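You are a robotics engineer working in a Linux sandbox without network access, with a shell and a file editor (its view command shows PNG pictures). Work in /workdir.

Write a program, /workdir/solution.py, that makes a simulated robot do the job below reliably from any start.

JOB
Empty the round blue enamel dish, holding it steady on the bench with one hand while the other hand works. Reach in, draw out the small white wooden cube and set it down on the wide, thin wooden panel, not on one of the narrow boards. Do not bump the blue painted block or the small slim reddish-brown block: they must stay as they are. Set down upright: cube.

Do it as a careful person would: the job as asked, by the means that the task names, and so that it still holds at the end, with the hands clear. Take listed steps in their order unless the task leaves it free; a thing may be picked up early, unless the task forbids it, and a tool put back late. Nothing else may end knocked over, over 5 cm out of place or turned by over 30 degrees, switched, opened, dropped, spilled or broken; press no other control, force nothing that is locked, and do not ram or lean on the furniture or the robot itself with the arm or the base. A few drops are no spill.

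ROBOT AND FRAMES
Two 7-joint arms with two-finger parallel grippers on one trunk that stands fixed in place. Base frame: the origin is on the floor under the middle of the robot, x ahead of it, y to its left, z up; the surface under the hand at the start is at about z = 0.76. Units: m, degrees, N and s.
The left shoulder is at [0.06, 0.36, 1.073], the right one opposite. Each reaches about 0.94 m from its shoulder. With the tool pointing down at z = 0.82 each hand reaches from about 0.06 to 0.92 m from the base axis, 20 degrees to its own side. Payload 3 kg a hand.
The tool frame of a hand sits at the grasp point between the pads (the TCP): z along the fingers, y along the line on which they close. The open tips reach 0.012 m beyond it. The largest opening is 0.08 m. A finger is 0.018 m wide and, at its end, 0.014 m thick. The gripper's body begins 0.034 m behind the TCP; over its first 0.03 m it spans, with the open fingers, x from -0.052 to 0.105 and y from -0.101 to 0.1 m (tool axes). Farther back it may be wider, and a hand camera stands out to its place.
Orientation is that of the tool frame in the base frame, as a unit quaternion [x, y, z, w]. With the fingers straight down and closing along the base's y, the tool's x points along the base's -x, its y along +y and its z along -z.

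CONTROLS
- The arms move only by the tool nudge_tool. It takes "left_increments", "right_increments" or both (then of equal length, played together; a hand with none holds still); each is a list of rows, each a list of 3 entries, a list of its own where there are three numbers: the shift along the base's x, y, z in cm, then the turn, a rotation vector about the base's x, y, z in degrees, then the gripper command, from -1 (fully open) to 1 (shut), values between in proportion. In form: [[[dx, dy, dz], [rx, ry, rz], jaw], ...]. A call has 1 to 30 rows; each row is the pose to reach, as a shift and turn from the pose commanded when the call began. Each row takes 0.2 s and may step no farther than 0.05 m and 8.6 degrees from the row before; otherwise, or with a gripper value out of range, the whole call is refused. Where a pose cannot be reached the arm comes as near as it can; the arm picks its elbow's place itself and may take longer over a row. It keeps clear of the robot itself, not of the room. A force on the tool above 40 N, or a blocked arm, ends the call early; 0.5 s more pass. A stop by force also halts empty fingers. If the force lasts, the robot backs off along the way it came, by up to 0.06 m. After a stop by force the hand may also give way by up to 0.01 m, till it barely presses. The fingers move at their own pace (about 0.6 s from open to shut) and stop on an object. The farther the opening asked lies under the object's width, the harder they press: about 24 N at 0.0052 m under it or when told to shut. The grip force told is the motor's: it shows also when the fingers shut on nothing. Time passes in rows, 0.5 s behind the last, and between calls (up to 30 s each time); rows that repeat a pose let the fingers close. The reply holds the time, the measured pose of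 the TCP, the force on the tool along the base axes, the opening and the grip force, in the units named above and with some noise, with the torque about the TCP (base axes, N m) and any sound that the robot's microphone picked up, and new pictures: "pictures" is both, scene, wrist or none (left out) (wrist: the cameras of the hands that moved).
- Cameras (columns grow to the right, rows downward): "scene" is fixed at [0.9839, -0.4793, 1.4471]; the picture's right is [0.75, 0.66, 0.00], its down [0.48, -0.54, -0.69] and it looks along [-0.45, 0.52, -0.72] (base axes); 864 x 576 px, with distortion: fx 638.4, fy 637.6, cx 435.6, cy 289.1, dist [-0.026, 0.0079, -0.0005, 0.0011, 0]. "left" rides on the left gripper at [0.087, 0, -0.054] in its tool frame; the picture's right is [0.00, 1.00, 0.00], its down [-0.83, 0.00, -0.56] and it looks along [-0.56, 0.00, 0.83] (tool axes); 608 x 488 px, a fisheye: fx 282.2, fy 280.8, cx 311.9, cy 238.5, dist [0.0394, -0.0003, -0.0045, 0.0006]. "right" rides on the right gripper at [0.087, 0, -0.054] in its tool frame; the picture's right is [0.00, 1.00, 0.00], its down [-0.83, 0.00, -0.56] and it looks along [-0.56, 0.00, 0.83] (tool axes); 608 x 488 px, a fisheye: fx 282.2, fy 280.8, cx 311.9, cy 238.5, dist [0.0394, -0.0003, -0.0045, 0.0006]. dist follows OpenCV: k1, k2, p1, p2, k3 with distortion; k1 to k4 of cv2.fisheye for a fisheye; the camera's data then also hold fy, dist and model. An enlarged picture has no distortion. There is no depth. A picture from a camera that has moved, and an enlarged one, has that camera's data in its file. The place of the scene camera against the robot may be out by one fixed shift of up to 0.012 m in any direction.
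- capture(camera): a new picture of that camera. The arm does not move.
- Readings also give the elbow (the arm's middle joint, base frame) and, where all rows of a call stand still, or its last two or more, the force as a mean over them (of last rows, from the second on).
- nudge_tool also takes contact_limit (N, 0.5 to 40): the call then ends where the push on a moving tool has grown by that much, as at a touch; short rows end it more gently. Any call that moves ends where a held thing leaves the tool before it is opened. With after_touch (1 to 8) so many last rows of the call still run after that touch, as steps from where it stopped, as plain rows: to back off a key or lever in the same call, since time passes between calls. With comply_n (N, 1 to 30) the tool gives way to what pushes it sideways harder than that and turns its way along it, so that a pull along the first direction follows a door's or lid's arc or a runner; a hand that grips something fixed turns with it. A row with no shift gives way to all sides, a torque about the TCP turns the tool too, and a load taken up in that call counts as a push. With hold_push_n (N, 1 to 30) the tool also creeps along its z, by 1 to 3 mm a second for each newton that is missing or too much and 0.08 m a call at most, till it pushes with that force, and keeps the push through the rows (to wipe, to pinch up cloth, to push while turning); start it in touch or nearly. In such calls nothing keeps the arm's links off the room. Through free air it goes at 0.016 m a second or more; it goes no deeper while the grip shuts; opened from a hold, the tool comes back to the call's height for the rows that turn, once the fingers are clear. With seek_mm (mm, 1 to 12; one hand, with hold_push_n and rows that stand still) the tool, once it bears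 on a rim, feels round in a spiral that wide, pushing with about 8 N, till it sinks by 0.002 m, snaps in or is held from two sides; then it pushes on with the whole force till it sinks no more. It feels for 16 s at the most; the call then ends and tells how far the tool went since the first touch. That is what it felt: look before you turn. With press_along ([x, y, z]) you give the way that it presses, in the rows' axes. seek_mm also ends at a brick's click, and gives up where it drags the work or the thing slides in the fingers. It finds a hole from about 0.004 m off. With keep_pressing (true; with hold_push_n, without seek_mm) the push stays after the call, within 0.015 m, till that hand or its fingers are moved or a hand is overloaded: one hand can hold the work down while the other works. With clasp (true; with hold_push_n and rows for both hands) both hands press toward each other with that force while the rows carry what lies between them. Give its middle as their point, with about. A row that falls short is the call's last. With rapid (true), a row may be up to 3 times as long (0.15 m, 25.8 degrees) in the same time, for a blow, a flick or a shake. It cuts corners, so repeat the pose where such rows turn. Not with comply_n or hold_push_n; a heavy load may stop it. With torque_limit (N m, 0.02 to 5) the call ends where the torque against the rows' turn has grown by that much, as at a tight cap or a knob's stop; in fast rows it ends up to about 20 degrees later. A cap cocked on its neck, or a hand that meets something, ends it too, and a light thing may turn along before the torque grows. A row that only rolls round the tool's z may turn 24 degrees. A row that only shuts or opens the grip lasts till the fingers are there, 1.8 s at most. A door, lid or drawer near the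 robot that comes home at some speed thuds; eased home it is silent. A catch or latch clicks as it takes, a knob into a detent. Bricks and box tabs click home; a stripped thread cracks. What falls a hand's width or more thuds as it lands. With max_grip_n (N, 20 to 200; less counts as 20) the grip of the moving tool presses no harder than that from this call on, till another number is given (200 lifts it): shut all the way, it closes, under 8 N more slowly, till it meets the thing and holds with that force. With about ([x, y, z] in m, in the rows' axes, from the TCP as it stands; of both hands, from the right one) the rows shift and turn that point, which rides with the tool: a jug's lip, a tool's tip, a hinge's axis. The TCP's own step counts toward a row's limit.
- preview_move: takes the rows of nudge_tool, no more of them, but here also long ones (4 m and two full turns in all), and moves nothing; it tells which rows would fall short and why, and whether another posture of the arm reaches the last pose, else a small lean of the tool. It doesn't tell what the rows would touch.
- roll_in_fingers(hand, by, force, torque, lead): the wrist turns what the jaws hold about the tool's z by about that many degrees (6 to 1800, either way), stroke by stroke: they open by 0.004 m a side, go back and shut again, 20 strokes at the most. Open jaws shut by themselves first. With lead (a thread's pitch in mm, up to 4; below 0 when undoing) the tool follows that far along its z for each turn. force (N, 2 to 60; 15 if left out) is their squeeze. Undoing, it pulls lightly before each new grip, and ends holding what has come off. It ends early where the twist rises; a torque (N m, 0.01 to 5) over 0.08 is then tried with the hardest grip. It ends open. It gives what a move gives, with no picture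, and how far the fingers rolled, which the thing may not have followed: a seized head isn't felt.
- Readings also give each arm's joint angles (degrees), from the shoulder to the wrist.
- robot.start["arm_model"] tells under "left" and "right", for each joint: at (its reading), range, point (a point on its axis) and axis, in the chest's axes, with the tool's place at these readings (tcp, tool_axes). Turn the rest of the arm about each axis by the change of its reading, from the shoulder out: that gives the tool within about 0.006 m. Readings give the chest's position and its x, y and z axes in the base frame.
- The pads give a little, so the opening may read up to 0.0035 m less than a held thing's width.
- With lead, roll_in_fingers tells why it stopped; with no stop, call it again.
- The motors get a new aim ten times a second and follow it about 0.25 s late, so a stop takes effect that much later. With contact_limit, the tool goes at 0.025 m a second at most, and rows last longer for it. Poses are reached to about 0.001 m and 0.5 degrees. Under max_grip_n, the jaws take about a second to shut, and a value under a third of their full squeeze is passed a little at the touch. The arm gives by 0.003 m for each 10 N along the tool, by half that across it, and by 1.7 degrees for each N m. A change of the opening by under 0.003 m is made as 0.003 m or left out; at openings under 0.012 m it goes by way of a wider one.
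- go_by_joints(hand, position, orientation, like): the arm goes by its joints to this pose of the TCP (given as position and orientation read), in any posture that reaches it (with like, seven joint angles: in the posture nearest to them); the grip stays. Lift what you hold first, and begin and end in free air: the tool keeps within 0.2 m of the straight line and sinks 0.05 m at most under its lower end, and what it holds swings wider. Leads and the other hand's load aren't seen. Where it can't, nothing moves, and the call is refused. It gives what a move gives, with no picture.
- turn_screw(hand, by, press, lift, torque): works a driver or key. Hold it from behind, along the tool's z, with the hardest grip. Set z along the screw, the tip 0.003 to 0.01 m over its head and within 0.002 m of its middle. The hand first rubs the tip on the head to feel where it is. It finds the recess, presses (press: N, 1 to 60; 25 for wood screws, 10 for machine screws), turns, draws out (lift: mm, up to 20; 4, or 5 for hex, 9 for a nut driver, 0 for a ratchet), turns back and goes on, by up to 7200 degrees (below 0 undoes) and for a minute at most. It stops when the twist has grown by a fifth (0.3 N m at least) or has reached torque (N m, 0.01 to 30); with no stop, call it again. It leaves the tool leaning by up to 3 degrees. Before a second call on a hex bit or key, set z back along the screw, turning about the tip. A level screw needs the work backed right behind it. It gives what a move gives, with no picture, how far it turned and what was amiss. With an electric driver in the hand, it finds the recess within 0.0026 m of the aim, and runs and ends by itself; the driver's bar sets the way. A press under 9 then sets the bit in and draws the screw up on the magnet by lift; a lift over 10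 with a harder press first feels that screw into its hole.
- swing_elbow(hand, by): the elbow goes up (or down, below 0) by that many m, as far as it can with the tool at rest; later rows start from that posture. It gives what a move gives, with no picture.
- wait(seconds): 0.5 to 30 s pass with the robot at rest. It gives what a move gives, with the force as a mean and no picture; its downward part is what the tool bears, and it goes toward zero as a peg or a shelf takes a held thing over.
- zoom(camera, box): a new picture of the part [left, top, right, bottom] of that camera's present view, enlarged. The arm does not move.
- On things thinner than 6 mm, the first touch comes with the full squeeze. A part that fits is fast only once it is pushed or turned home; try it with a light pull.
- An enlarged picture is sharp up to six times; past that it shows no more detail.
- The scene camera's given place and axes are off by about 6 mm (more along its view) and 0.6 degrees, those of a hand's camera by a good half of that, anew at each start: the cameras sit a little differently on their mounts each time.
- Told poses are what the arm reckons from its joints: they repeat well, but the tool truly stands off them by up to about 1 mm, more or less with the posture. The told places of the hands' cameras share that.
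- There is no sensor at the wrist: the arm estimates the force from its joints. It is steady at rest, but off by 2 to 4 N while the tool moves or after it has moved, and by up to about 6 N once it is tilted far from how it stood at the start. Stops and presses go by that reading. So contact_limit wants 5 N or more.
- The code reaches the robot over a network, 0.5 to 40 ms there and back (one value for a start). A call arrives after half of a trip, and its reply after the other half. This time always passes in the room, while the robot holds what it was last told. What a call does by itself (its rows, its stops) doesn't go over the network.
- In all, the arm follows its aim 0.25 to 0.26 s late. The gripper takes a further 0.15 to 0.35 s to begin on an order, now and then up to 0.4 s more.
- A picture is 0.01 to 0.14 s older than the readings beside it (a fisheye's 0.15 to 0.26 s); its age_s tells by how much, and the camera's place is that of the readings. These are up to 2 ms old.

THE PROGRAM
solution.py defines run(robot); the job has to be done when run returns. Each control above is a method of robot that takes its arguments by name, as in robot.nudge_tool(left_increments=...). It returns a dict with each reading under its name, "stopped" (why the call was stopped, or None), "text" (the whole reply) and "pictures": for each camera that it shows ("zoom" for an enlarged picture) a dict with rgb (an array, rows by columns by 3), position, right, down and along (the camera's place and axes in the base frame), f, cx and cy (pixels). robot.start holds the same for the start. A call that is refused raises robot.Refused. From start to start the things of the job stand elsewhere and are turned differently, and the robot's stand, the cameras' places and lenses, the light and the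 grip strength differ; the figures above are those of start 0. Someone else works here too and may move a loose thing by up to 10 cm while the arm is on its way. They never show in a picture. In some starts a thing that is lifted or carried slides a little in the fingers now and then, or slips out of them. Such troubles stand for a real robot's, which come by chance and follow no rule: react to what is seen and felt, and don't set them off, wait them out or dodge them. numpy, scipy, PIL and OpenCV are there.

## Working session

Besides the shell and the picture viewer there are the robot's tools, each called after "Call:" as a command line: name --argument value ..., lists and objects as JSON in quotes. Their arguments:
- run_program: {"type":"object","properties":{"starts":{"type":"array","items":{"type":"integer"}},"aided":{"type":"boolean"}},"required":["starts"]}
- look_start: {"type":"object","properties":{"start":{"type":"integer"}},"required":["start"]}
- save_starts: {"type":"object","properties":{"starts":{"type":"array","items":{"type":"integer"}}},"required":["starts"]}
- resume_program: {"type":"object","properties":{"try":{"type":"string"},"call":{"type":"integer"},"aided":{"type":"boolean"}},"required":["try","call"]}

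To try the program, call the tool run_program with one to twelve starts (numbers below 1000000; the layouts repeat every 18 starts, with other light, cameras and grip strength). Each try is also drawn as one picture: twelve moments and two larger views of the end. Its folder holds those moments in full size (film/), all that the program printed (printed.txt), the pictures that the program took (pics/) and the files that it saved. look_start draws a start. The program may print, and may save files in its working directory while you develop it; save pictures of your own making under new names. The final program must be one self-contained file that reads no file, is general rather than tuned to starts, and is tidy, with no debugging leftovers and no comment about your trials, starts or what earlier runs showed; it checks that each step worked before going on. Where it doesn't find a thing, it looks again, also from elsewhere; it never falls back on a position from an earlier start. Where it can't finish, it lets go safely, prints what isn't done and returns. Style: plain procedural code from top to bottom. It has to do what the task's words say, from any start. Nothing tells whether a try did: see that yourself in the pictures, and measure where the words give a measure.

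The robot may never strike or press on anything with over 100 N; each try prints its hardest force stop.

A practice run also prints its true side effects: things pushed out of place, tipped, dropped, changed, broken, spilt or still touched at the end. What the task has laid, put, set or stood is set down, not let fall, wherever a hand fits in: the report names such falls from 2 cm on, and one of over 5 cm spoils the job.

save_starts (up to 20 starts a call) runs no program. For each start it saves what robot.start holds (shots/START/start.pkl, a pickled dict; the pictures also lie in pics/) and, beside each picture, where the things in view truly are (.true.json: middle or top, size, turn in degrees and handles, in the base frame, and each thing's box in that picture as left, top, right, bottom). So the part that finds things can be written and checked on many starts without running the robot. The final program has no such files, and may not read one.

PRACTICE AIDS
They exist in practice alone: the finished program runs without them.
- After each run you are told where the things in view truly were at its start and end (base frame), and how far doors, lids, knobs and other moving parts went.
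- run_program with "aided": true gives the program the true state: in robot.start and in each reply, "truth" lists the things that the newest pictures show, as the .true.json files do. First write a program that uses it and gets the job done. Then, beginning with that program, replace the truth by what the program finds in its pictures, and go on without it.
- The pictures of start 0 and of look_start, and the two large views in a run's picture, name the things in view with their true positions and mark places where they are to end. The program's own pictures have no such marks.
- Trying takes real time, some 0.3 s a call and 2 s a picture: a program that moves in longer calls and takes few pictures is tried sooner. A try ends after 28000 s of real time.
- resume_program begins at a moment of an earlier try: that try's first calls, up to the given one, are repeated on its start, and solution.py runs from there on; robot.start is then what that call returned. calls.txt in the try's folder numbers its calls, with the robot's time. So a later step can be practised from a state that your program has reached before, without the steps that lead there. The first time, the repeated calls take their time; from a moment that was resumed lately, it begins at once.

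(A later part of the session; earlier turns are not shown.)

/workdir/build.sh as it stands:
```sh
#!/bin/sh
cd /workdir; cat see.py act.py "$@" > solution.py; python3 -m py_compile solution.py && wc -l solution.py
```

```bash
cd /workdir && cat see.py
```

```text
"""Pinch the rim of the dish with the left hand; with the right, move the cube from it onto the panel."""
import itertools

import cv2
import numpy as np
from scipy.ndimage import uniform_filter1d
from scipy.spatial.transform import Rotation

BENCH_Z = 0.76
RIM_Z, RIM_RADIUS, WALL = BENCH_Z + 0.036, 0.0595, 0.002
FLOOR_Z, FLOOR_RADIUS = BENCH_Z + 0.004, 0.0415
PANEL_Z, PANEL_HALF = BENCH_Z + 0.018, np.array([0.24, 0.1075])
CUBE_HEIGHT, CUBE_WIDTH = 0.04, 0.037
BLOCK_HEIGHT = 0.03

DOWN = Rotation.from_quat([0, 1, 0, 0])
UP = np.array([0.0, 0.0, 1.0])
SHOULDER = {"left": np.array([0.06, 0.36, 1.073]), "right": np.array([0.06, -0.36, 1.073])}
WRIST_REACH = 0.705
FULL_GAP, RIM_GAP, NARROW_GAP = 0.08, 0.018, 0.012
TOUCH = 6
PASSES = 10


class Setback(Exception):
    """A step has not worked."""


# ---------------------------------------------------------------- geometry

def turn(axis, degrees):
    return Rotation.from_euler(axis, degrees, degrees=True)


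def heading(degrees):
    """Unit vectors in the bench plane."""
    angle = np.radians(degrees)
    return np.stack([np.cos(angle), np.sin(angle)], -1)


def lift_to(xy, z):
    xy = np.asarray(xy, float)
    return np.concatenate([xy, np.broadcast_to(z, xy.shape[:-1])[..., None]], -1)


def grid(centre, half, step):
    """Points round a centre: rows run along x, columns along y."""
    counts = np.round(np.broadcast_to(half, 2) / step).astype(int)
    axes = [np.arange(-n, n + 1) * step for n in counts]
    return np.stack(np.meshgrid(*axes, indexing="ij"), -1) + centre


def pose_of(state, hand):
    return np.array(state[hand + "_position"]), Rotation.from_quat(state[hand + "_orientation"])


def hand_boxes(gap):
    """A hand as boxes in its tool frame, each as its ranges in x, y and z."""
    boxes = [[(-0.018, 0.018), (-0.096, 0.096), (-0.046, -0.035)],
             [(-0.024, 0.024), (-0.101, 0.100), (-0.075, -0.046)],
             [(-0.030, 0.030), (-0.104, 0.100), (-0.103, -0.075)],
             [(-0.052, -0.025), (-0.016, 0.016), (-0.100, -0.053)],
             [(0.030, 0.075), (-0.006, 0.006), (-0.100, -0.065)],
             [(0.072, 0.106), (-0.015, 0.015), (-0.082, -0.055)],
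             [(0.080, 0.100), (-0.015, 0.015), (-0.055, -0.044)],
             [(-0.042, 0.042), (-0.100, 0.095), (-0.155, -0.103)],
             [(-0.055, 0.055), (-0.055, 0.055), (-0.290, -0.155)]]
    for side in (-1, 1):
        for reach, z in ((0.014, (-0.008, 0.012)), (0.021, (-0.018, -0.008)), (0.027, (-0.036, -0.018))):
            boxes.append([(-0.009, 0.009), sorted((side * gap / 2, side * (gap / 2 + reach))), z])
    return np.array(boxes)


def box_points(box, step):
    """Points on the faces of a box."""
    axes = [np.linspace(low, high, int((high - low) / step) + 2) for low, high in box]
    points = np.stack(np.meshgrid(*axes), -1).reshape(-1, len(box))
    return points[((points == box[:, 0]) | (points == box[:, 1])).any(1)]


# ---------------------------------------------------------------- pictures

def project(view, points):
    offset = points - view["position"]
    x, y, z = (offset @ view[axis] for axis in ("right", "down", "along"))
    k = view["dist"]
    if view["model"] == "fisheye":
        radius = np.hypot(x, y) + 1e-9
        angle = np.minimum(np.arctan2(radius, z), 1.5)
        scale = angle * np.polyval([k[3], k[2], k[1], k[0], 1], angle ** 2) / radius
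    else:
        z = np.maximum(z, 0.01)
        scale = np.polyval([k[4], k[1], k[0], 1], np.minimum((x * x + y * y) / z ** 2, 2)) / z
    return np.stack([view["cx"] + view["f"] * x * scale, view["cy"] + view["fy"] * y * scale], -1)


def sample(view, name, points):
    """A layer of the picture where it shows these points; nan where it does not."""
    pixels = project(view, points).astype(np.float32).reshape(len(points), -1, 2)
    values = cv2.remap(view[name], pixels, None, cv2.INTER_LINEAR, borderValue=np.nan)
    return values.reshape(points.shape[:-1])


def make_view(state, camera, shifts):
    """A picture with its camera's place corrected, and layers in which the hands are blanked out."""
    view = dict(state["pictures"][camera])
    hidden = np.zeros(view["rgb"].shape[:2], np.uint8)
    if camera in shifts:
        view["position"] = view["position"] + pose_of(state, camera)[1].apply(shifts[camera])
        for hand in ("left", "right"):
            position, rotation = pose_of(state, hand)
            for number, box in enumerate(hand_boxes(state[hand + "_finger_gap"])):
                if hand == camera and 1 <= number <= 8:
                    continue
                points = position + rotation.apply(box_points(box, 0.01))
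                points = points[(points - view["position"]) @ view["along"] > 0.005]
                if len(points):
                    outline = cv2.convexHull(project(view, points).astype(np.int32))
                    cv2.fillConvexPoly(hidden, outline, 1)
    if view["model"] == "fisheye":
        rows, columns = np.indices(hidden.shape)
        hidden[np.hypot(columns - view["cx"], rows - view["cy"]) > 1.12 * view["f"]] = 1
    colour = np.log(cv2.GaussianBlur(view["rgb"].astype(np.float32), (0, 0), 0.8) + 10)
    colour[hidden > 0] = np.nan
    red, green, blue = np.moveaxis(colour, -1, 0)
    white, teal = np.minimum(red, blue), green - red
    view.update(teal=teal, white=white, pale=white - 0.7 * teal, wood=white - 2 * teal, bright=colour.mean(-1))
    return view


def find_camera_shift(state, hand):
    """How far a wrist camera is off its told place, from where it sees its own finger pads."""
    view = make_view(state, hand, {})
    position, rotation = pose_of(state, hand)
    rays, targets = [], []
    for side in (-1, 1):
        corner = np.array([side * (state[hand + "_finger_gap"] / 2 + 0.0087), 0.0085])
        spots = grid(corner, 0.011, 0.0002)

        def light(offsets):
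            yz = spots[:, :, None] + np.array(offsets) * [side, 1]
            points = np.insert(yz, 0, 0.009, axis=-1)
            return sample(view, "bright", position + rotation.apply(points.reshape(-1, 3)).reshape(points.shape))

        along, across = np.linspace(-0.013, -0.001, 7), np.linspace(-0.008, -0.001, 6)
        back = light([(0.0008, z) for z in along]) - light([(-0.0008, z) for z in along])
        tip = light([(y, 0.0008) for y in across]) - light([(y, -0.0008) for y in across])
        score = np.nan_to_num(back.mean(-1) + tip.mean(-1))
        seen = spots.reshape(-1, 2)[score.argmax()]
        ray = np.insert(seen, 0, 0.009) - rotation.inv().apply(view["position"] - position)
        across_ray = np.eye(3) - np.outer(ray, ray) / (ray @ ray)
        rays.append(across_ray)
        targets.append(across_ray @ np.insert(corner - seen, 0, 0.0))
    shift, miss = np.linalg.lstsq(np.vstack(rays), np.concatenate(targets), rcond=None)[:2]
    if miss[0] > 0.0015 ** 2 or np.linalg.norm(shift) > 0.013:
        return None
    return shift


def mean_seen(values, least):
    """Mean over the last axis; nan where less than that share of it is seen."""
    seen = np.isfinite(values)
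    mean = np.where(seen, values, 0).sum(-1) / np.maximum(seen.sum(-1), 1)
    return np.where(seen.mean(-1) >= least, mean, np.nan)


def best_spot(spots, score):
    score = np.nan_to_num(score, nan=-9)
    return spots.reshape(-1, spots.shape[-1])[score.argmax()], score.max()


def find_dish(view, near, reach):
    """Middle of the dish: a blue-green ring of the rim's size."""
    spokes = heading(np.arange(0, 360, 15))
    spots = grid(near, reach, 0.005)
    inner = sample(view, "teal", lift_to(spots[:, :, None] + 0.05 * spokes, RIM_Z))
    outer = sample(view, "teal", lift_to(spots[:, :, None] + 0.07 * spokes, RIM_Z))
    centre, score = best_spot(spots, mean_seen(np.clip(inner - outer, -0.2, 0.2), 0.45))
    if score < 0.1:
        return None
    spokes = heading(np.arange(0, 360, 5))
    to_camera = view["position"] - lift_to(centre + RIM_RADIUS * spokes, RIM_Z)
    flare = (RIM_RADIUS - FLOOR_RADIUS) / (RIM_Z - BENCH_Z)
    spokes = spokes[(to_camera * lift_to(spokes, -flare)).sum(1) < 0]
    spots = grid(centre, 0.015, 0.0005)
    inner = sample(view, "teal", lift_to(spots[:, :, None] + (RIM_RADIUS - 0.0015) * spokes, RIM_Z))
    outer = sample(view, "teal", lift_to(spots[:, :, None] + (RIM_RADIUS + 0.0015) * spokes, RIM_Z))
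    centre, score = best_spot(spots, mean_seen(np.clip(inner - outer, -0.3, 0.3), 0.4))
    return centre if score > 0.05 else None


def fit_rectangle(view, layer, z, near, reach, half, yaws, step, cap):
    """The rectangle whose weakest side, and whose sides as a whole, stand out most: middle, yaw, contrast."""
    counts = np.round(np.broadcast_to(half, 2) / step).astype(int)
    best = near, 0.0, -9.0
    for yaw in yaws:
        spots = near + grid(0, reach + (counts + 3) * step, step) @ heading([yaw, yaw + 90])
        image = sample(view, layer, lift_to(spots, z))
        sides = []
        for axis in (0, 1):
            rise = np.clip(np.roll(image, -2, axis) - np.roll(image, 2, axis), -cap, cap)
            length = 2 * counts[1 - axis] - 1
            seen = uniform_filter1d(np.isfinite(rise).astype(float), length, 1 - axis)
            mean = uniform_filter1d(np.nan_to_num(rise), length, 1 - axis) / np.maximum(seen, 0.6)
            sides += [np.roll(mean, counts[axis], axis), -np.roll(mean, -counts[axis], axis)]
        inside = tuple(slice(n + 3, -n - 3) for n in counts)
        centre, score = best_spot(spots[inside], (np.mean(sides, 0) + np.min(sides, 0))[inside] / 2)
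        if score > best[2]:
            best = centre, yaw, score
    return best


def spot_cube(view, near, reach):
    """The cube's rough place from any side: a patch of its size, paler than the bench and than all round it."""
    spots = grid(near, reach, 0.004)[:, :, None]
    middle = FLOOR_Z + CUBE_HEIGHT * 0.8
    inner = sample(view, "pale", lift_to(spots + grid(0, 0.012, 0.006).reshape(-1, 2), middle))
    outer = sample(view, "pale", lift_to(spots + 0.052 * heading(np.arange(0, 360, 15)), middle))
    sectors = mean_seen(outer.reshape(*outer.shape[:2], 8, 3), 0.5)
    around = np.fmax(np.fmax.reduce(sectors, -1), np.nanmedian(inner))
    around[np.isnan(sectors).sum(-1) > 4] = np.nan
    spot, score = best_spot(spots, mean_seen(inner, 0.7) - around)
    return spot if score > 0.15 else None


def find_cube(view, near, reach, top):
    """The cube's top face: its corners, its middle and the directions in which its sides face."""
    centre, yaw, score = fit_rectangle(view, "white", top, near, reach, CUBE_WIDTH / 2, range(0, 90, 6), 0.00155, 0.4)
    if score < 0.12:
        return None
    lines = []
    for side in range(4):
        options = grid(0, (14, 14), 0.5).reshape(-1, 2) * [1, 0.0005] + [yaw + 90 * side, CUBE_WIDTH / 2]
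        normal, tangent = heading(options[:, :1]), heading(options[:, :1] + 90)
        edge = centre + normal * options[:, 1:, None] + tangent * np.linspace(-0.013, 0.013, 27)[:, None]
        step = sample(view, "white", lift_to(edge - 0.0008 * normal, top))
        step = step - sample(view, "white", lift_to(edge + 0.0008 * normal, top))
        line, score = best_spot(options, mean_seen(step, 0.5))
        if score < 0.05:
            return None
        lines.append(line)
    faces, offsets = np.array(lines).T
    corners = centre + np.array([np.linalg.solve(heading(faces[[i - 1, i]]), offsets[[i - 1, i]]) for i in range(4)])
    lengths = np.linalg.norm(corners - np.roll(corners, 1, 0), axis=1)
    if lengths.min() < 0.029 or lengths.max() > 0.047:
        return None
    return {"centre": corners.mean(0), "corners": corners, "faces": faces, "top": top}


def find_panel(view, near, reach):
    """The wide panel, with the spots on it that are taken by something or can't be seen."""
    centre, yaw, _ = fit_rectangle(view, "wood", PANEL_Z, near, reach, PANEL_HALF, range(0, 180, 3), 0.004, 0.25)
    yaws = yaw + np.arange(-3, 3.1, 0.5)
    centre, yaw, score = fit_rectangle(view, "wood", PANEL_Z, centre, 0.016, PANEL_HALF, yaws, 0.002, 0.25)
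    axes = heading([yaw, yaw + 90])
    spots = centre + grid(0, PANEL_HALF - 0.012, 0.003) @ axes
    odd = np.zeros(spots.shape[:2], bool)
    for layer, limit in (("teal", 0.05), ("bright", 0.2)):
        image = sample(view, layer, lift_to(spots, PANEL_Z))
        unseen = np.isnan(image)
        if score < 0.12 or unseen.mean() > 0.4:
            return None
        image = cv2.GaussianBlur(np.nan_to_num(image - np.nanmedian(image)), (0, 0), 1)
        odd |= np.abs(image - cv2.GaussianBlur(np.clip(image, -limit, limit), (0, 0), 12)) > limit
    odd = cv2.morphologyEx(odd.astype(np.uint8), cv2.MORPH_OPEN, np.ones((3, 3)))
    spans = cv2.connectedComponentsWithStats(odd)[2][1:, [cv2.CC_STAT_WIDTH, cv2.CC_STAT_HEIGHT]]
    if odd.mean() > 0.25 or spans.max(initial=0) * 0.003 > 0.22:
        return None
    taken = (cv2.dilate(odd, np.ones((3, 3))) > 0) | unseen
    return {"centre": centre, "axes": axes, "taken": spots[::2, ::2][taken[::2, ::2]], "score": score}
```

```bash
cd /workdir && cat act.py
```

```text
# ---------------------------------------------------------------- planning

def leaning(lean, tilt):
    """The hand leant from the vertical towards a heading, with its camera on top."""
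    return turn("z", lean) * turn("y", tilt) * DOWN


def backed(pose, distance, rise=0.0):
    """The pose drawn back along the fingers and raised."""
    return pose[0] - pose[1].apply(distance * UP) + rise * UP, pose[1]


def between(start, end, share):
    spin = (end[1] * start[1].inv()).as_rotvec()
    return start[0] + share * (end[0] - start[0]), Rotation.from_rotvec(share * spin) * start[1]


def spare_reach(hand, pose):
    """How much farther the wrist could be from the shoulder."""
    x, y, z = pose[1].inv().apply(SHOULDER[hand] - backed(pose, 0.207)[0])
    return WRIST_REACH - np.hypot(np.hypot(x, y) - 0.088, z)


def surface_points(pose, boxes, step):
    return pose[0] + pose[1].apply(np.vstack([box_points(box, step) for box in boxes]))


def clearance(pose, boxes, points):
    """Least distance between boxes at a pose and points."""
    local = pose[1].inv().apply(points - pose[0]).astype(np.float32)
    limits = np.asarray(boxes, np.float32)[..., None]
    outside = np.maximum(np.maximum(limits[:, :, 0] - local.T, local.T - limits[:, :, 1]), 0)
    return float(np.sqrt((outside ** 2).sum(1).min()))


def support(scene, spot):
    """What lies under a spot, and its height."""
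    if np.linalg.norm(spot - scene["dish"]) < RIM_RADIUS:
        return "dish", FLOOR_Z
    if edge_room(scene["panel"], spot) > 0:
        return "panel", PANEL_Z
    return "bench", BENCH_Z


def edge_room(panel, spot):
    return (PANEL_HALF - np.abs(panel["axes"] @ (spot - panel["centre"]))).min()


def block_spots(scene):
    """Spots of the panel that are taken by anything but the cube."""
    taken = scene["panel"]["taken"]
    return taken[np.linalg.norm(taken - scene["cube"]["centre"], axis=1) > 0.045]


def obstacle_points(scene):
    """The wall of the dish, the edge of the panel and whatever stands on it."""
    spokes = heading(np.arange(0, 360, 4))
    rings = np.linspace((FLOOR_RADIUS, FLOOR_Z), (RIM_RADIUS - WALL, RIM_Z), 8)
    points = [lift_to(scene["dish"] + radius * spokes, z) for radius, z in rings]
    edge = box_points(np.outer(PANEL_HALF, [-1, 1]), 0.008)
    points.append(lift_to(scene["panel"]["centre"] + edge @ scene["panel"]["axes"], PANEL_Z))
    points += [lift_to(block_spots(scene), PANEL_Z + share * BLOCK_HEIGHT) for share in (0.5, 1)]
    return np.vstack(points)


def grasp_options(scene):
    """Ways for the right hand to take the cube by two sides without touching anything else."""
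    cube, obstacles = scene["cube"], obstacle_points(scene)
    options = []
    for side in range(4):
        closing = heading(cube["faces"][side - 3]) - heading(cube["faces"][side - 1])
        closing /= np.linalg.norm(closing)
        lean = np.degrees(np.arctan2(-closing[0], closing[1]))
        if not -122 <= lean <= -18:
            continue
        across = (cube["corners"] - cube["centre"]) @ closing
        middle = cube["centre"] + closing * (across.min() + across.max()) / 2
        depths = ((0.01, 0.012), (0.005, 0.011), (0.001, 0.01), (-0.003, 0.008))
        for tilt, back, (depth, play) in itertools.product((25, 31, 37, 43, 49), (0, 0.006), depths):
            gap = np.ptp(across) + play
            pose = lift_to(middle + back * heading(lean), cube["top"] - depth), leaning(lean, tilt)
            room = clearance(pose, hand_boxes(gap), obstacles)
            if room > 0.001 and spare_reach("right", pose) > 0:
                options.append({"pose": pose, "gap": gap, "lean": lean, "depth": depth, "room": room})
    return options


def best_grasp(options, left_pose):
    """The deepest grasp that leaves good room to the obstacles and to the left hand, or None."""
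    left = surface_points(left_pose, hand_boxes(0.003), 0.01)
    best = None
    for option in options:
        apart = clearance(option["pose"], hand_boxes(option["gap"]), left)
        merit = np.tanh(min(option["room"] / 0.004, apart / 0.016)) + 30 * option["depth"]
        if apart > 0.006 and (best is None or merit > best["merit"]):
            best = dict(option, merit=merit)
    return best


def pinch_pose(dish, bearing):
    """The left hand laid low, its pads in line with the flared wall and just over the rim."""
    rotation = turn("z", bearing) * turn("x", -20) * turn("y", 57) * DOWN
    pad_corner = turn("z", bearing).apply([-0.004, RIM_RADIUS - 0.0055, RIM_Z - 0.009])
    return lift_to(dish, 0.0) + pad_corner - rotation.apply([-0.009, 0, 0.012]), rotation


def plan_pinch(scene):
    """Where on the rim to hold the dish so that the right hand has the best way to the cube."""
    cube, options = scene["cube"], grasp_options(scene)
    shares = np.linspace(0, 1, 12)[:, None, None]
    outline = (shares * cube["corners"] + (1 - shares) * np.roll(cube["corners"], 1, 0)).reshape(-1, 2)
    cube_points = np.vstack([lift_to(outline, cube["top"] - depth) for depth in (0, 0.008, 0.016)])
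    others = np.vstack([lift_to(block_spots(scene), PANEL_Z + BLOCK_HEIGHT), cube_points])
    best, best_merit = None, 0.0
    for bearing in range(5, 102, 8):
        pose = pinch_pose(scene["dish"], bearing)
        room = clearance(pose, hand_boxes(RIM_GAP), others)
        grasp = best_grasp(options, pose) if room > 0 and spare_reach("left", pose) > 0 else None
        if grasp and grasp["merit"] * np.tanh(room / 0.002) > best_merit:
            best, best_merit = bearing, grasp["merit"] * np.tanh(room / 0.002)
    if best is None:
        raise Setback("there is no room for both hands at the dish")
    return best


def plan_landing(scene, grasp, left):
    """The pose of the right hand that stands the cube on a free part of the panel."""
    cube, panel, obstacles = scene["cube"], scene["panel"], obstacle_points(scene)
    offset = grasp["pose"][0] - lift_to(cube["centre"], cube["top"] - CUBE_HEIGHT)
    boxes, blocks = hand_boxes(grasp["gap"] + 0.01), block_spots(scene)
    best, best_merit = None, 0.0
    for spot in (panel["centre"] + grid(0, PANEL_HALF - 0.06, 0.015) @ panel["axes"]).reshape(-1, 2):
        free = np.linalg.norm(blocks - spot, axis=1).min(initial=1) - CUBE_WIDTH
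        for lean in (-90, -105, -120) if free > 0.005 else ():
            swing = turn("z", lean - grasp["lean"])
            pose = lift_to(spot, PANEL_Z) + swing.apply(offset), swing * grasp["pose"][1]
            margins = np.array([free / 0.025, clearance(pose, boxes, obstacles) / 0.008,
                                clearance(pose, boxes, left) / 0.018, spare_reach("right", pose) / 0.008])
            effort = 3 * np.linalg.norm(spot - cube["centre"]) + 0.3 * swing.magnitude()
            merit = np.tanh(np.maximum(margins, 0)).prod() / (1 + effort)
            if margins.min() > 0.4 and merit > best_merit:
                best, best_merit = pose, merit
    if best is None:
        raise Setback("no free spot of the panel is in reach")
    return best


def plan_route(scene, grasp, landing, left):
    """Poses that take the cube up, round the left hand and low over the bench to above its landing."""
    cube, obstacles, boxes = scene["cube"], obstacle_points(scene), hand_boxes(grasp["gap"] - 0.012)
    start, rotation = grasp["pose"]
    foot = lift_to(cube["centre"], cube["top"] - CUBE_HEIGHT)
    cube_box = [[(-CUBE_WIDTH / 2, CUBE_WIDTH / 2)] * 2 + [(0, CUBE_HEIGHT)]]
    away = lift_to(heading(grasp["lean"]), 0.0)

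    def risk(first, second):
        total = np.linalg.norm(second[0] - first[0])
        for share in np.linspace(0, 1, 9)[1:]:
            pose = between(first, second, share)
            swing = pose[1] * rotation.inv()
            carried = pose[0] + swing.apply(foot - start), swing * turn("z", grasp["lean"])
            margins = np.array([clearance(pose, boxes, left) / 0.007, clearance(pose, boxes, obstacles) / 0.003,
                                clearance(carried, cube_box, obstacles) / 0.002])
            total += np.exp(-margins).sum() + 100 * (margins[0] < 0.7)
        return total

    routes = []
    for height, back, detour in itertools.product((RIM_Z + 0.012, RIM_Z + 0.026), (0, 0.011, 0.022), (0, 0.04, 0.08)):
        lifted = start + back * away + (height - foot[2]) * UP, rotation
        above = backed(landing, 0, height - PANEL_Z)
        via = lifted[0] + 0.25 * (above[0] - lifted[0]) + detour * away, rotation
        poses = [grasp["pose"], lifted, via, above]
        routes.append((sum(map(risk, poses, poses[1:])) + 40 * (height - RIM_Z), poses[1:]))
    cost, route = min(routes, key=lambda entry: entry[0])
    if cost > 100:
        raise Setback("there is no way past the left hand")
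    return route


# ---------------------------------------------------------------- moving and looking

def drive(rig, hand, pose, gap, step=0.035, **options):
    """Go straight to a pose; tells why the move was stopped, or None."""
    position, rotation = pose_of(rig["state"], hand)
    shift, spin = pose[0] - position, (pose[1] * rotation.inv()).as_rotvec(degrees=True)
    count = int(np.ceil(max(np.linalg.norm(shift) / step, np.linalg.norm(spin) / 7, 1)))
    jaw = float(1 - 2 * gap / FULL_GAP)
    rows = [[(100 * share * shift).tolist(), (share * spin).tolist(), jaw] for share in np.arange(1, count + 1) / count]
    rig["state"] = rig["robot"].nudge_tool(**{hand + "_increments": rows + rows[-1:]}, **options)
    return rig["state"]["stopped"]


def move(rig, hand, pose, gap, **options):
    """Go to a pose through free air and check that the hand is there."""
    stopped = drive(rig, hand, pose, gap, **options)
    position, rotation = pose_of(rig["state"], hand)
    if stopped or np.linalg.norm(position - pose[0]) > 0.005 or (rotation * pose[1].inv()).magnitude() > 0.05:
        raise Setback(f"the {hand} hand fell short of its pose ({stopped or 'out of reach'})")


def reach_in(rig, hand, pose, gap):
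    """Go slowly to a pose among things; a touch well before it is a setback."""
    for _ in range(2):
        drive(rig, hand, pose, gap, contact_limit=TOUCH)
        if np.linalg.norm(pose_of(rig["state"], hand)[0] - pose[0]) < 0.003:
            return
    raise Setback(f"the {hand} hand met something on its way in")


def set_gap(rig, hand, gap, **options):
    rows = [[[0, 0, 0], [0, 0, 0], float(1 - 2 * gap / FULL_GAP)]] * 3
    rig["state"] = rig["robot"].nudge_tool(**{hand + "_increments": rows}, **options)


def holds(rig, hand, least, most):
    """Whether the fingers press on something of a width in this range."""
    return least < rig["state"][hand + "_finger_gap"] < most and rig["state"][hand + "_grip_force"] > 8


def holds_dish(rig):
    return holds(rig, "left", 0.0008, 0.008)


def holds_cube(rig):
    return holds(rig, "right", 0.025, 0.055)


def look(rig, camera):
    rig["state"] = dict(rig["state"], pictures=rig["robot"].capture(camera=camera)["pictures"])
    return make_view(rig["state"], camera, rig["shifts"])


def calibrate(rig, hand):
    """Learn where a wrist camera sits, trying against other backgrounds if need be."""
    for _ in range(3):
        shift = find_camera_shift(rig["state"], hand)
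        if shift is not None:
            rig["shifts"][hand] = shift
            return
        position = pose_of(rig["state"], hand)[0]
        move(rig, hand, (position + [-0.04, np.sign(position[1]) * 0.03, 0], DOWN), FULL_GAP)
        look(rig, hand)
    rig["shifts"][hand] = np.zeros(3)


def locate_dish(rig):
    """The dish's rough place, from any camera and then from over other parts of the bench."""
    for spot in (None, (0.45, -0.15), (0.65, -0.15), (0.55, -0.35)):
        if spot:
            move(rig, "right", (lift_to(spot, 1.03), DOWN), FULL_GAP)
        for camera in ("right", "left", "scene"):
            dish = find_dish(look(rig, camera), (0.55, 0.0), (0.3, 0.4))
            if dish is not None:
                return dish
    raise Setback("the dish was not found")


def measure_cube(rig, scene, near, reach):
    """Measure the cube, and the dish round it, with the right camera from above."""
    view, (place, height) = look(rig, "right"), support(scene, near)
    dish = find_dish(view, scene["dish"], 0.01) if place == "dish" else None
    if dish is not None:
        scene["dish"] = dish
    scene["cube"] = find_cube(view, near, reach, height + CUBE_HEIGHT)
    return scene["cube"]


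def survey(rig, scene):
    """Find dish, panel and cube with the right camera, from several places if need be."""
    origin, dish, panel = lift_to(scene["dish"], 0.0), None, None
    for offset in ((0.07, -0.18, 1.03), (0.11, -0.25, 1.06), (0.11, -0.09, 1.06), (-0.02, -0.16, 1.0)):
        move(rig, "right", (origin + offset, leaning(-90, 43)), NARROW_GAP)
        view = look(rig, "right")
        if dish is None:
            dish = scene["dish"] if holds_dish(rig) else find_dish(view, scene["dish"], 0.13)
        panel = panel or find_panel(view, origin[:2] + [0.1, 0], 0.3)
        spot = spot_cube(view, origin[:2] + [0.1, 0], (0.24, 0.2))
        if dish is not None and panel and spot is not None:
            break
    if holds_dish(rig):
        panel = panel or scene["panel"]
    for name, found in (("dish", dish), ("panel", panel), ("cube", spot)):
        if found is None:
            raise Setback(f"the {name} was not found")
    scene.update(dish=dish, panel=panel)
    for offset in ((-0.005, -0.045, 0.93), (-0.03, -0.06, 0.95), (0.0, -0.09, 0.92)):
        move(rig, "right", (lift_to(spot, 0.0) + offset, leaning(-90, 43)), NARROW_GAP)
        if measure_cube(rig, scene, spot, 0.03):
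            return
    raise Setback("the cube's top was not made out")


# ---------------------------------------------------------------- the job

def park_left(rig, dish):
    """Let go of the dish if it is held, and take the left hand up and aside."""
    pose = pose_of(rig["state"], "left")
    if pose[0][2] < RIM_Z + 0.06:
        set_gap(rig, "left", RIM_GAP)
        move(rig, "left", backed(pose, 0, 0.03), RIM_GAP)
        move(rig, "left", backed(pose, 0.04, 0.09), RIM_GAP)
    aside = lift_to(dish + [0.02, 0.24], 1.0), pinch_pose(dish, 45)[1]
    if np.linalg.norm(pose[0] - aside[0]) > 0.02:
        move(rig, "left", aside, RIM_GAP)


def free_right(rig):
    """Lower and let go of what the right hand holds, and draw the hand back from the bench."""
    position, rotation = pose_of(rig["state"], "right")
    if holds_cube(rig):
        drive(rig, "right", (lift_to(position[:2], BENCH_Z + 0.02), rotation), 0, contact_limit=TOUCH)
        set_gap(rig, "right", rig["state"]["right_finger_gap"] + 0.012)
    if position[2] < RIM_Z + 0.1:
        move(rig, "right", backed(pose_of(rig["state"], "right"), 0.12, 0.02), rig["state"]["right_finger_gap"])


def park_right(rig, dish):
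    free_right(rig)
    move(rig, "right", (lift_to(dish + [0.02, -0.22], 1.0), leaning(-90, 43)), NARROW_GAP)


def hold_dish(rig, scene):
    """Pinch the rim with the left hand, after a close look at where the dish is now."""
    bearing, dish = plan_pinch(scene), scene["dish"]
    park_right(rig, dish)
    park_left(rig, dish)
    for back, rise in ((0.04, 0.09), (0.0, 0.035)):
        move(rig, "left", backed(pinch_pose(dish, bearing), back, rise), RIM_GAP)
        seen = find_dish(look(rig, "left"), dish, 0.03)
        if seen is None or np.linalg.norm(seen - dish) > 0.012:
            raise Setback("the dish is not where it was")
        dish = seen
    move(rig, "left", backed(pinch_pose(dish, bearing), 0, 0.015), RIM_GAP)
    reach_in(rig, "left", pinch_pose(dish, bearing), RIM_GAP)
    set_gap(rig, "left", 0, max_grip_n=20)
    if not holds_dish(rig):
        raise Setback("the left hand missed the rim")
    scene["dish"] = dish


def take_cube(rig, scene, grasp):
    """Look at the cube closely, reach in and grip it; returns the grasp that was made."""
    left_pose = pose_of(rig["state"], "left")
    move(rig, "right", backed(grasp["pose"], 0.15, 0.02), grasp["gap"])
    for _ in range(3):
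        aim = backed(grasp["pose"], 0.07)
        move(rig, "right", aim, grasp["gap"])
        grasp = measure_cube(rig, scene, scene["cube"]["centre"], 0.015) and best_grasp(grasp_options(scene), left_pose)
        if not grasp:
            raise Setback("the cube can't be taken as it was seen")
        if (grasp["pose"][1] * aim[1].inv()).magnitude() < 0.25:
            break
    move(rig, "right", backed(grasp["pose"], 0.04), grasp["gap"])
    reach_in(rig, "right", grasp["pose"], grasp["gap"])
    set_gap(rig, "right", 0)
    if not holds_cube(rig):
        raise Setback("the right hand missed the cube")
    return grasp


def carry_cube(rig, scene, grasp):
    """Draw the cube out, carry it to the panel and lower it till it stands."""
    left = surface_points(pose_of(rig["state"], "left"), hand_boxes(0.003), 0.01)
    landing = plan_landing(scene, grasp, left)
    for pose in plan_route(scene, grasp, landing, left):
        move(rig, "right", pose, 0, step=0.025)
        if not holds_cube(rig):
            raise Setback("the cube has left the fingers")
    heights = [np.inf, landing[0][2]]
    for _ in range(4):
        touched = drive(rig, "right", backed(landing, 0, -0.012), 0, contact_limit=TOUCH)
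        height = rig["state"]["right_position"][2]
        if not holds_cube(rig):
            raise Setback("the cube has left the fingers")
        if touched and np.abs(np.array(heights) - height).min() < 0.004:
            set_gap(rig, "right", grasp["gap"] + 0.008)
            return
        heights.append(height)
    raise Setback("the panel was not felt under the cube")


def do_job(rig, scene):
    """Each pass looks at the bench anew and takes the next step that is needed."""
    for hand in ("left", "right"):
        calibrate(rig, hand)
    scene["dish"] = locate_dish(rig)
    set_down = False
    for _ in range(PASSES):
        try:
            if not holds_dish(rig):
                park_left(rig, scene["dish"])
            survey(rig, scene)
            spot = scene["cube"]["centre"]
            grasp = best_grasp(grasp_options(scene), pose_of(rig["state"], "left"))
            if edge_room(scene["panel"], spot) > 0.035 and (set_down or not grasp):
                return
            if support(scene, spot)[0] == "dish" and not (holds_dish(rig) and grasp):
                hold_dish(rig, scene)
            elif grasp:
                set_down = False
                carry_cube(rig, scene, take_cube(rig, scene, grasp))
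                set_down = True
            else:
                park_left(rig, scene["dish"])
                raise Setback("there is no room to take the cube")
        except Setback as setback:
            print("Trying again:", setback)
        free_right(rig)
    raise Setback("too many steps have failed")


def run(robot):
    rig, scene = {"robot": robot, "state": robot.start, "shifts": {}}, {}
    try:
        do_job(rig, scene)
        print("The dish is empty and the cube stands on the panel.")
    except (Setback, robot.Refused) as trouble:
        print("Not done: the cube has not been stood on the panel;", trouble)
    for park in (park_right, park_left) if "dish" in scene else ():
        try:
            park(rig, scene["dish"])
        except (Setback, robot.Refused) as trouble:
            print("Not done: a hand is not clear;", trouble)
```

```bash
cd /workdir && cat dbg.py && ls runs/011_start204 runs/011_start204/film runs/011_start204/pics; cat runs/011_start204/printed.txt; cat runs/011_start205/printed.txt; ls runs/011_start205/pics
```

```text
# ---------------------------------------------------------------- DEV ONLY
import pickle, time, sys, traceback
_run = run
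def L(*a): open('log.txt','a').write(' '.join(map(str,a))+'\n')
def r3(v): return None if v is None else np.round(np.asarray(v,float),4).tolist()
TR={}
def note(r):
    for t in r.get('truth') or []: TR[t['name']]=t
class Proxy:
    def __init__(s,robot): s.r=robot; s.start=robot.start; s.Refused=robot.Refused; s.n=0; note(robot.start); s.hook=None; s.last=robot.start
    def __getattr__(s,name):
        def call(**k):
            who=[f.name for f in traceback.extract_stack()[:-1] if f.name not in('run','_run','<module>','call','drive','w')][-2:]
            if s.hook:
                r=s.hook(s,name,k,who)
                if r is not None: return r
            if name=='nudge_tool' and PICS and 'right_increments' in k and 'carry_cube' in who: k['pictures']='wrist'
            r=getattr(s.r,name)(**k); s.n+=1; r0=r; note(r)
            if name=='capture': r=dict(s.last,truth=r.get('truth'),pictures=r['pictures'],stopped=None)
            s.last=r
            if r.get('pictures'): pickle.dump({a:b for a,b in r.items()},open('st%03d.pkl'%s.n,'wb'))
            h='left' if 'left_increments' in k else 'right'
            T=[(n[:4],t['centre'],t['yaw'],t['tilt']) for t in r.get('truth') or [] for n in [t['name']] if n in('enamel dish','cube offcut')]
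            L(s.n,r['time_s'],name[:3],'/'.join(who),k.get('camera',h),r[h+'_position'],'F',r[h+'_wrist_force'],'gap',r[h+'_finger_gap'],r[h+'_grip_force'],(r['stopped'] or '')[:70],*T)
            return r0
        return call
def spy(name,fmt):
    f=globals()[name]
    def w(*a,**k):
        t=time.time();o=f(*a,**k);L('   ',name,None if o is None else fmt(o),'%.1fs'%(time.time()-t));return o
    globals()[name]=w
def err(n,v,key='centre'): return np.round((v-np.array(TR[n][key][:2]))*1e3,1).tolist() if n in TR else r3(v)
spy('find_dish',lambda o:err('enamel dish',o))
spy('find_cube',lambda o:(err('cube offcut',o['centre']),o['top'],r3(o['faces'])))
spy('find_panel',lambda o:(err('spare panel',o['centre']),round(float(o['score']),2),len(o['taken'])))
spy('find_camera_shift',r3)
spy('spot_cube',lambda o:err('cube offcut',o))
spy('plan_pinch',lambda o:o)
spy('take_cube',lambda o:{k:(r3(v) if k!='pose' else (r3(v[0]),round(float(np.degrees(np.arccos(-v[1].apply(UP)[2])))))) for k,v in o.items()})
spy('plan_landing',lambda o:(r3(o[0]),r3(np.degrees(np.arctan2(*(-o[1].apply(UP))[1::-1])))))
spy('plan_route',lambda o:[r3(p[0]) for p in o])
PICS=True
HOOK=None
def run(robot):
    p=Proxy(robot);p.hook=HOOK
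    _run(p)
runs/011_start204:
calls.txt
film
film.png
pics
printed.txt
solution.py

runs/011_start204/film:
00_0s.png
01_7s.png
02_13s.png
03_19s.png
04_25s.png
05_31s.png
06_43s.png
07_48s.png
08_53s.png
09_59s.png
10_65s.png
11_67s.png

runs/011_start204/pics:
000_left.json
000_left.png
000_right.json
000_right.png
000_scene.json
000_scene.png
001_right.json
001_right.png
005_right.json
005_right.png
007_right.json
007_right.png
011_left.json
011_left.png
013_left.json
013_left.png
019_right.json
019_right.png
021_right.json
021_right.png
025_right.json
025_right.png
033_right.json
033_right.png
036_right.json
036_right.png
039_right.json
039_right.png
054_right.json
054_right.png
057_right.json
057_right.png
Trying again: the right hand fell short of its pose (stopped in row 3 (right hand): the held thing left the tool; the commanded pose is now the measured one)
The dish is empty and the cube stands on the panel.
Trying again: the right hand fell short of its pose (stopped in row 3 (right hand): the held thing left the tool; the commanded pose is now the measured one)
Trying again: the right hand fell short of its pose (stopped in row 3 (right hand): the held thing left the tool; the commanded pose is now the measured one)
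Trying again: the right hand fell short of its pose (stopped in row 3 (right hand): the held thing left the tool; the commanded pose is now the measured one)
Trying again: the right hand fell short of its pose (stopped in row 3 (right hand): the held thing left the tool; the commanded pose is now the measured one)
The dish is empty and the cube stands on the panel.
000_left.json
000_left.png
000_right.json
000_right.png
000_scene.json
000_scene.png
001_right.json
001_right.png
005_right.json
005_right.png
007_right.json
007_right.png
011_left.json
011_left.png
013_left.json
013_left.png
019_right.json
019_right.png
021_right.json
021_right.png
025_right.json
025_right.png
033_right.json
033_right.png
036_right.json
036_right.png
039_right.json
039_right.png
048_right.json
048_right.png
050_right.json
050_right.png
053_right.json
053_right.png
062_right.json
062_right.png
065_right.json
065_right.png
068_right.json
068_right.png
077_right.json
077_right.png
079_right.json
079_right.png
082_right.json
082_right.png
096_right.json
096_right.png
099_right.json
099_right.png
```

View /workdir/runs/011_start204/film.png

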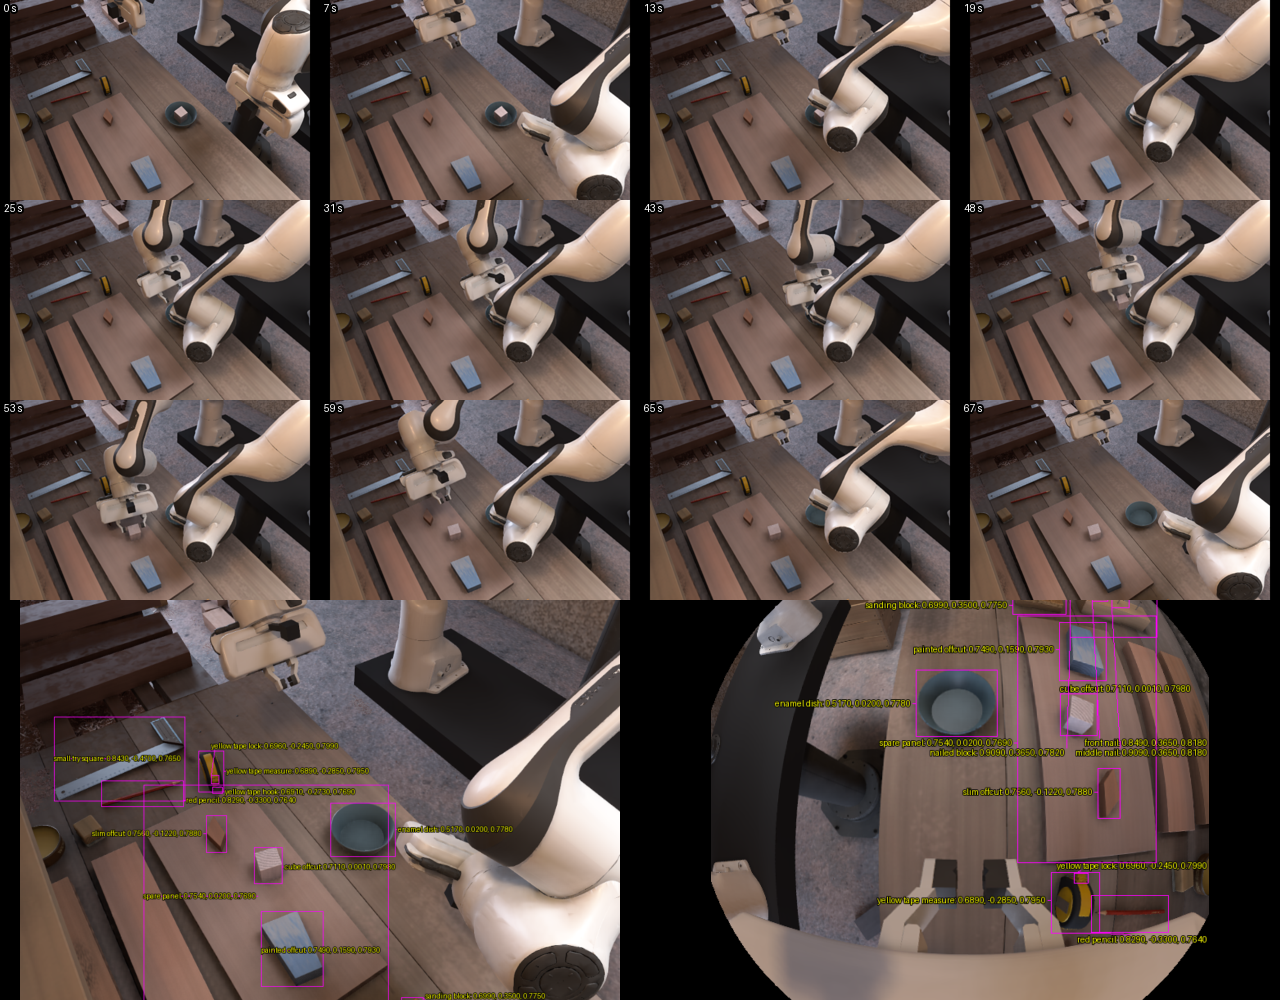

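```bash
cd /workdir && cat mont.py; python3 - <<'E'
from PIL import Image, ImageDraw
items=[('204',n) for n in ('025','033','036','039','054','057')]+[('205',n) for n in ('025','033','036','039','050','053','065','068','079','082','096','099')]
W,H=304,300
im=Image.new('RGB',(W*6,H*3))
for i,(s,n) in enumerate(items):
    a=Image.open(f'runs/011_start{s}/pics/{n}_right.png').convert('RGB').crop((152,40,456,340))
    ImageDraw.Draw(a).text((3,3),s+':'+n,fill=(255,255,0))
    im.paste(a,(i%6*W,i//6*H))
im.save('pics/m.png')
E
```

```text
import sys
from PIL import Image
out,cols,scale=sys.argv[1],int(sys.argv[2]),float(sys.argv[3])
ims=[Image.open(f).convert('RGB') for f in sys.argv[4:]]
ims=[i.resize((int(i.width*scale),int(i.height*scale)),Image.LANCZOS) for i in ims]
w=max(i.width for i in ims);h=max(i.height for i in ims)
M=Image.new('RGB',(w*cols,h*((len(ims)+cols-1)//cols)))
for k,i in enumerate(ims): M.paste(i,(w*(k%cols),h*(k//cols)))
M.save(out)
```

View /workdir/pics/m.png

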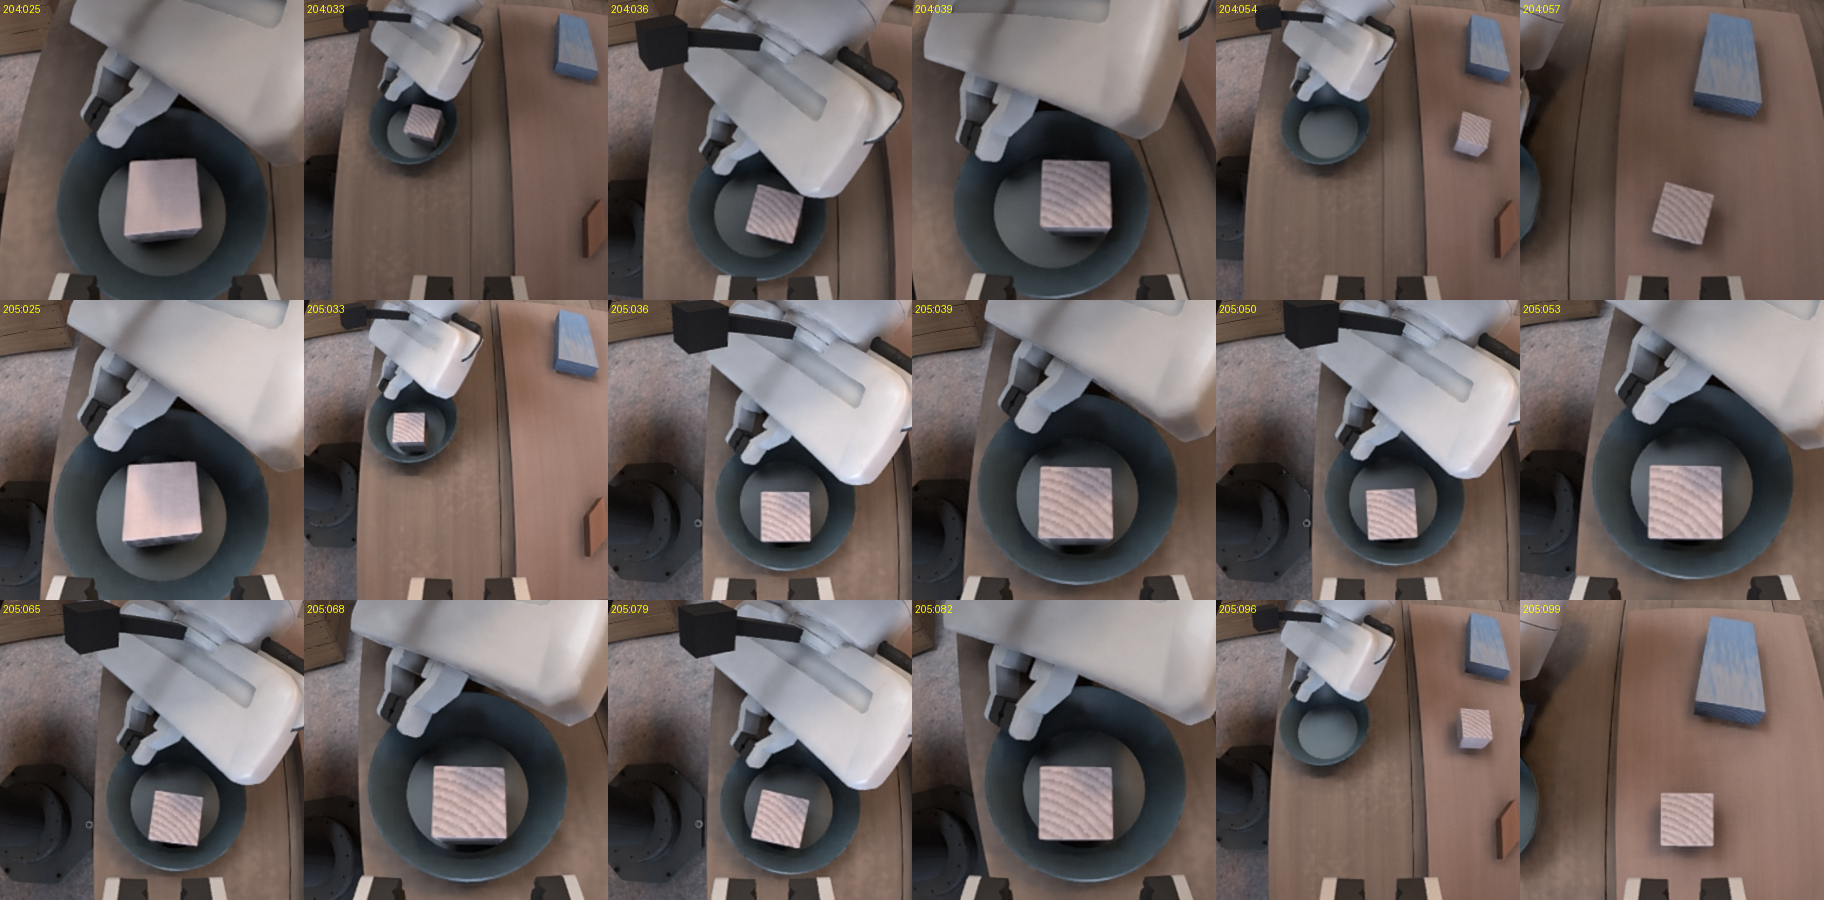

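```bash
cd /workdir && cat lg.py pk.py data.py; ./build.sh dbg.py
```

```text
import sys,re
# compact digest of dev logs
for run in sys.argv[1:]:
    o=[]
    for l in open(f'runs/{run}/log.txt').read().split('\n'):
        a=l.split()
        if not a: continue
        if not a[0].isdigit():
            if a[0]=='find_camera_shift' and a[1]!='None': continue
            t=re.sub(r' [\d.]+s$','',l.strip()).replace('find_','').replace('.0,',',').replace('.0]',']').replace('0.8180000000000001','.818').replace(', ',',')
            if a[0]=='find_cube': t=re.sub(r',\[[^\]]*\]\)',')',t)
            if a[0]=='take_cube': t='GRASP '+re.sub(r"'pose': \(\[[^\]]*\],|'|: ",' ',t[9:])
            if a[0]=='plan_route': continue
            o.append(t)
        elif 'hold_dish/set_gap' in l: o.append('PINCH '+re.search(r'gap [\d.]+ [\d.]+',l).group(0))
        elif 'stopped' in l and 'carry_cube right' not in l: o.append('STOP#%s %s %s'%(a[0],a[3],l[l.index('stopped')+25:][:45]))
    print(run,'|'.join(o))
import sys,pickle,numpy as np
from PIL import Image
# python3 pk.py out cols scale run:n[:cam] ...
out,cols,sc=sys.argv[1],int(sys.argv[2]),float(sys.argv[3]);ims=[]
for a in sys.argv[4:]:
    a=a.split(':');st=pickle.load(open(f'runs/{a[0]}/st{int(a[1]):03d}.pkl','rb'));p=st['pictures'];p=p[a[2]] if len(a)>2 else list(p.values())[0]
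    i=Image.fromarray(p['rgb']);ims.append(i.resize((int(i.width*sc),int(i.height*sc)),Image.LANCZOS))
w,h=ims[0].size;M=Image.new('RGB',(w*cols,h*((len(ims)+cols-1)//cols)))
for k,i in enumerate(ims):M.paste(i,(w*(k%cols),h*(k//cols)))
M.save(out)
import pickle,glob,re,ast,os,json
import numpy as np
def run_states(run,tag):
    log=open(f'runs/{run}/log.txt').read().split('\n')
    sh=[np.array(ast.literal_eval(re.search(r'\[.*\]',l).group(0))) for l in log if 'find_camera_shift [' in l][:2]
    shifts=dict(zip(('left','right'),sh));out=[];TR={}
    for l in log:
        a=l.split()
        if len(a)>4 and a[0].isdigit():
            f=f'runs/{run}/st{int(a[0]):03d}.pkl'
            if os.path.exists(f):
                st=pickle.load(open(f,'rb'))
                for t in st.get('truth') or []: TR[t['name']]=t
                if tag in a[3]: out.append((f'{run}:{a[0]}',st,shifts,dict(TR)))
    return out
743 solution.py
```

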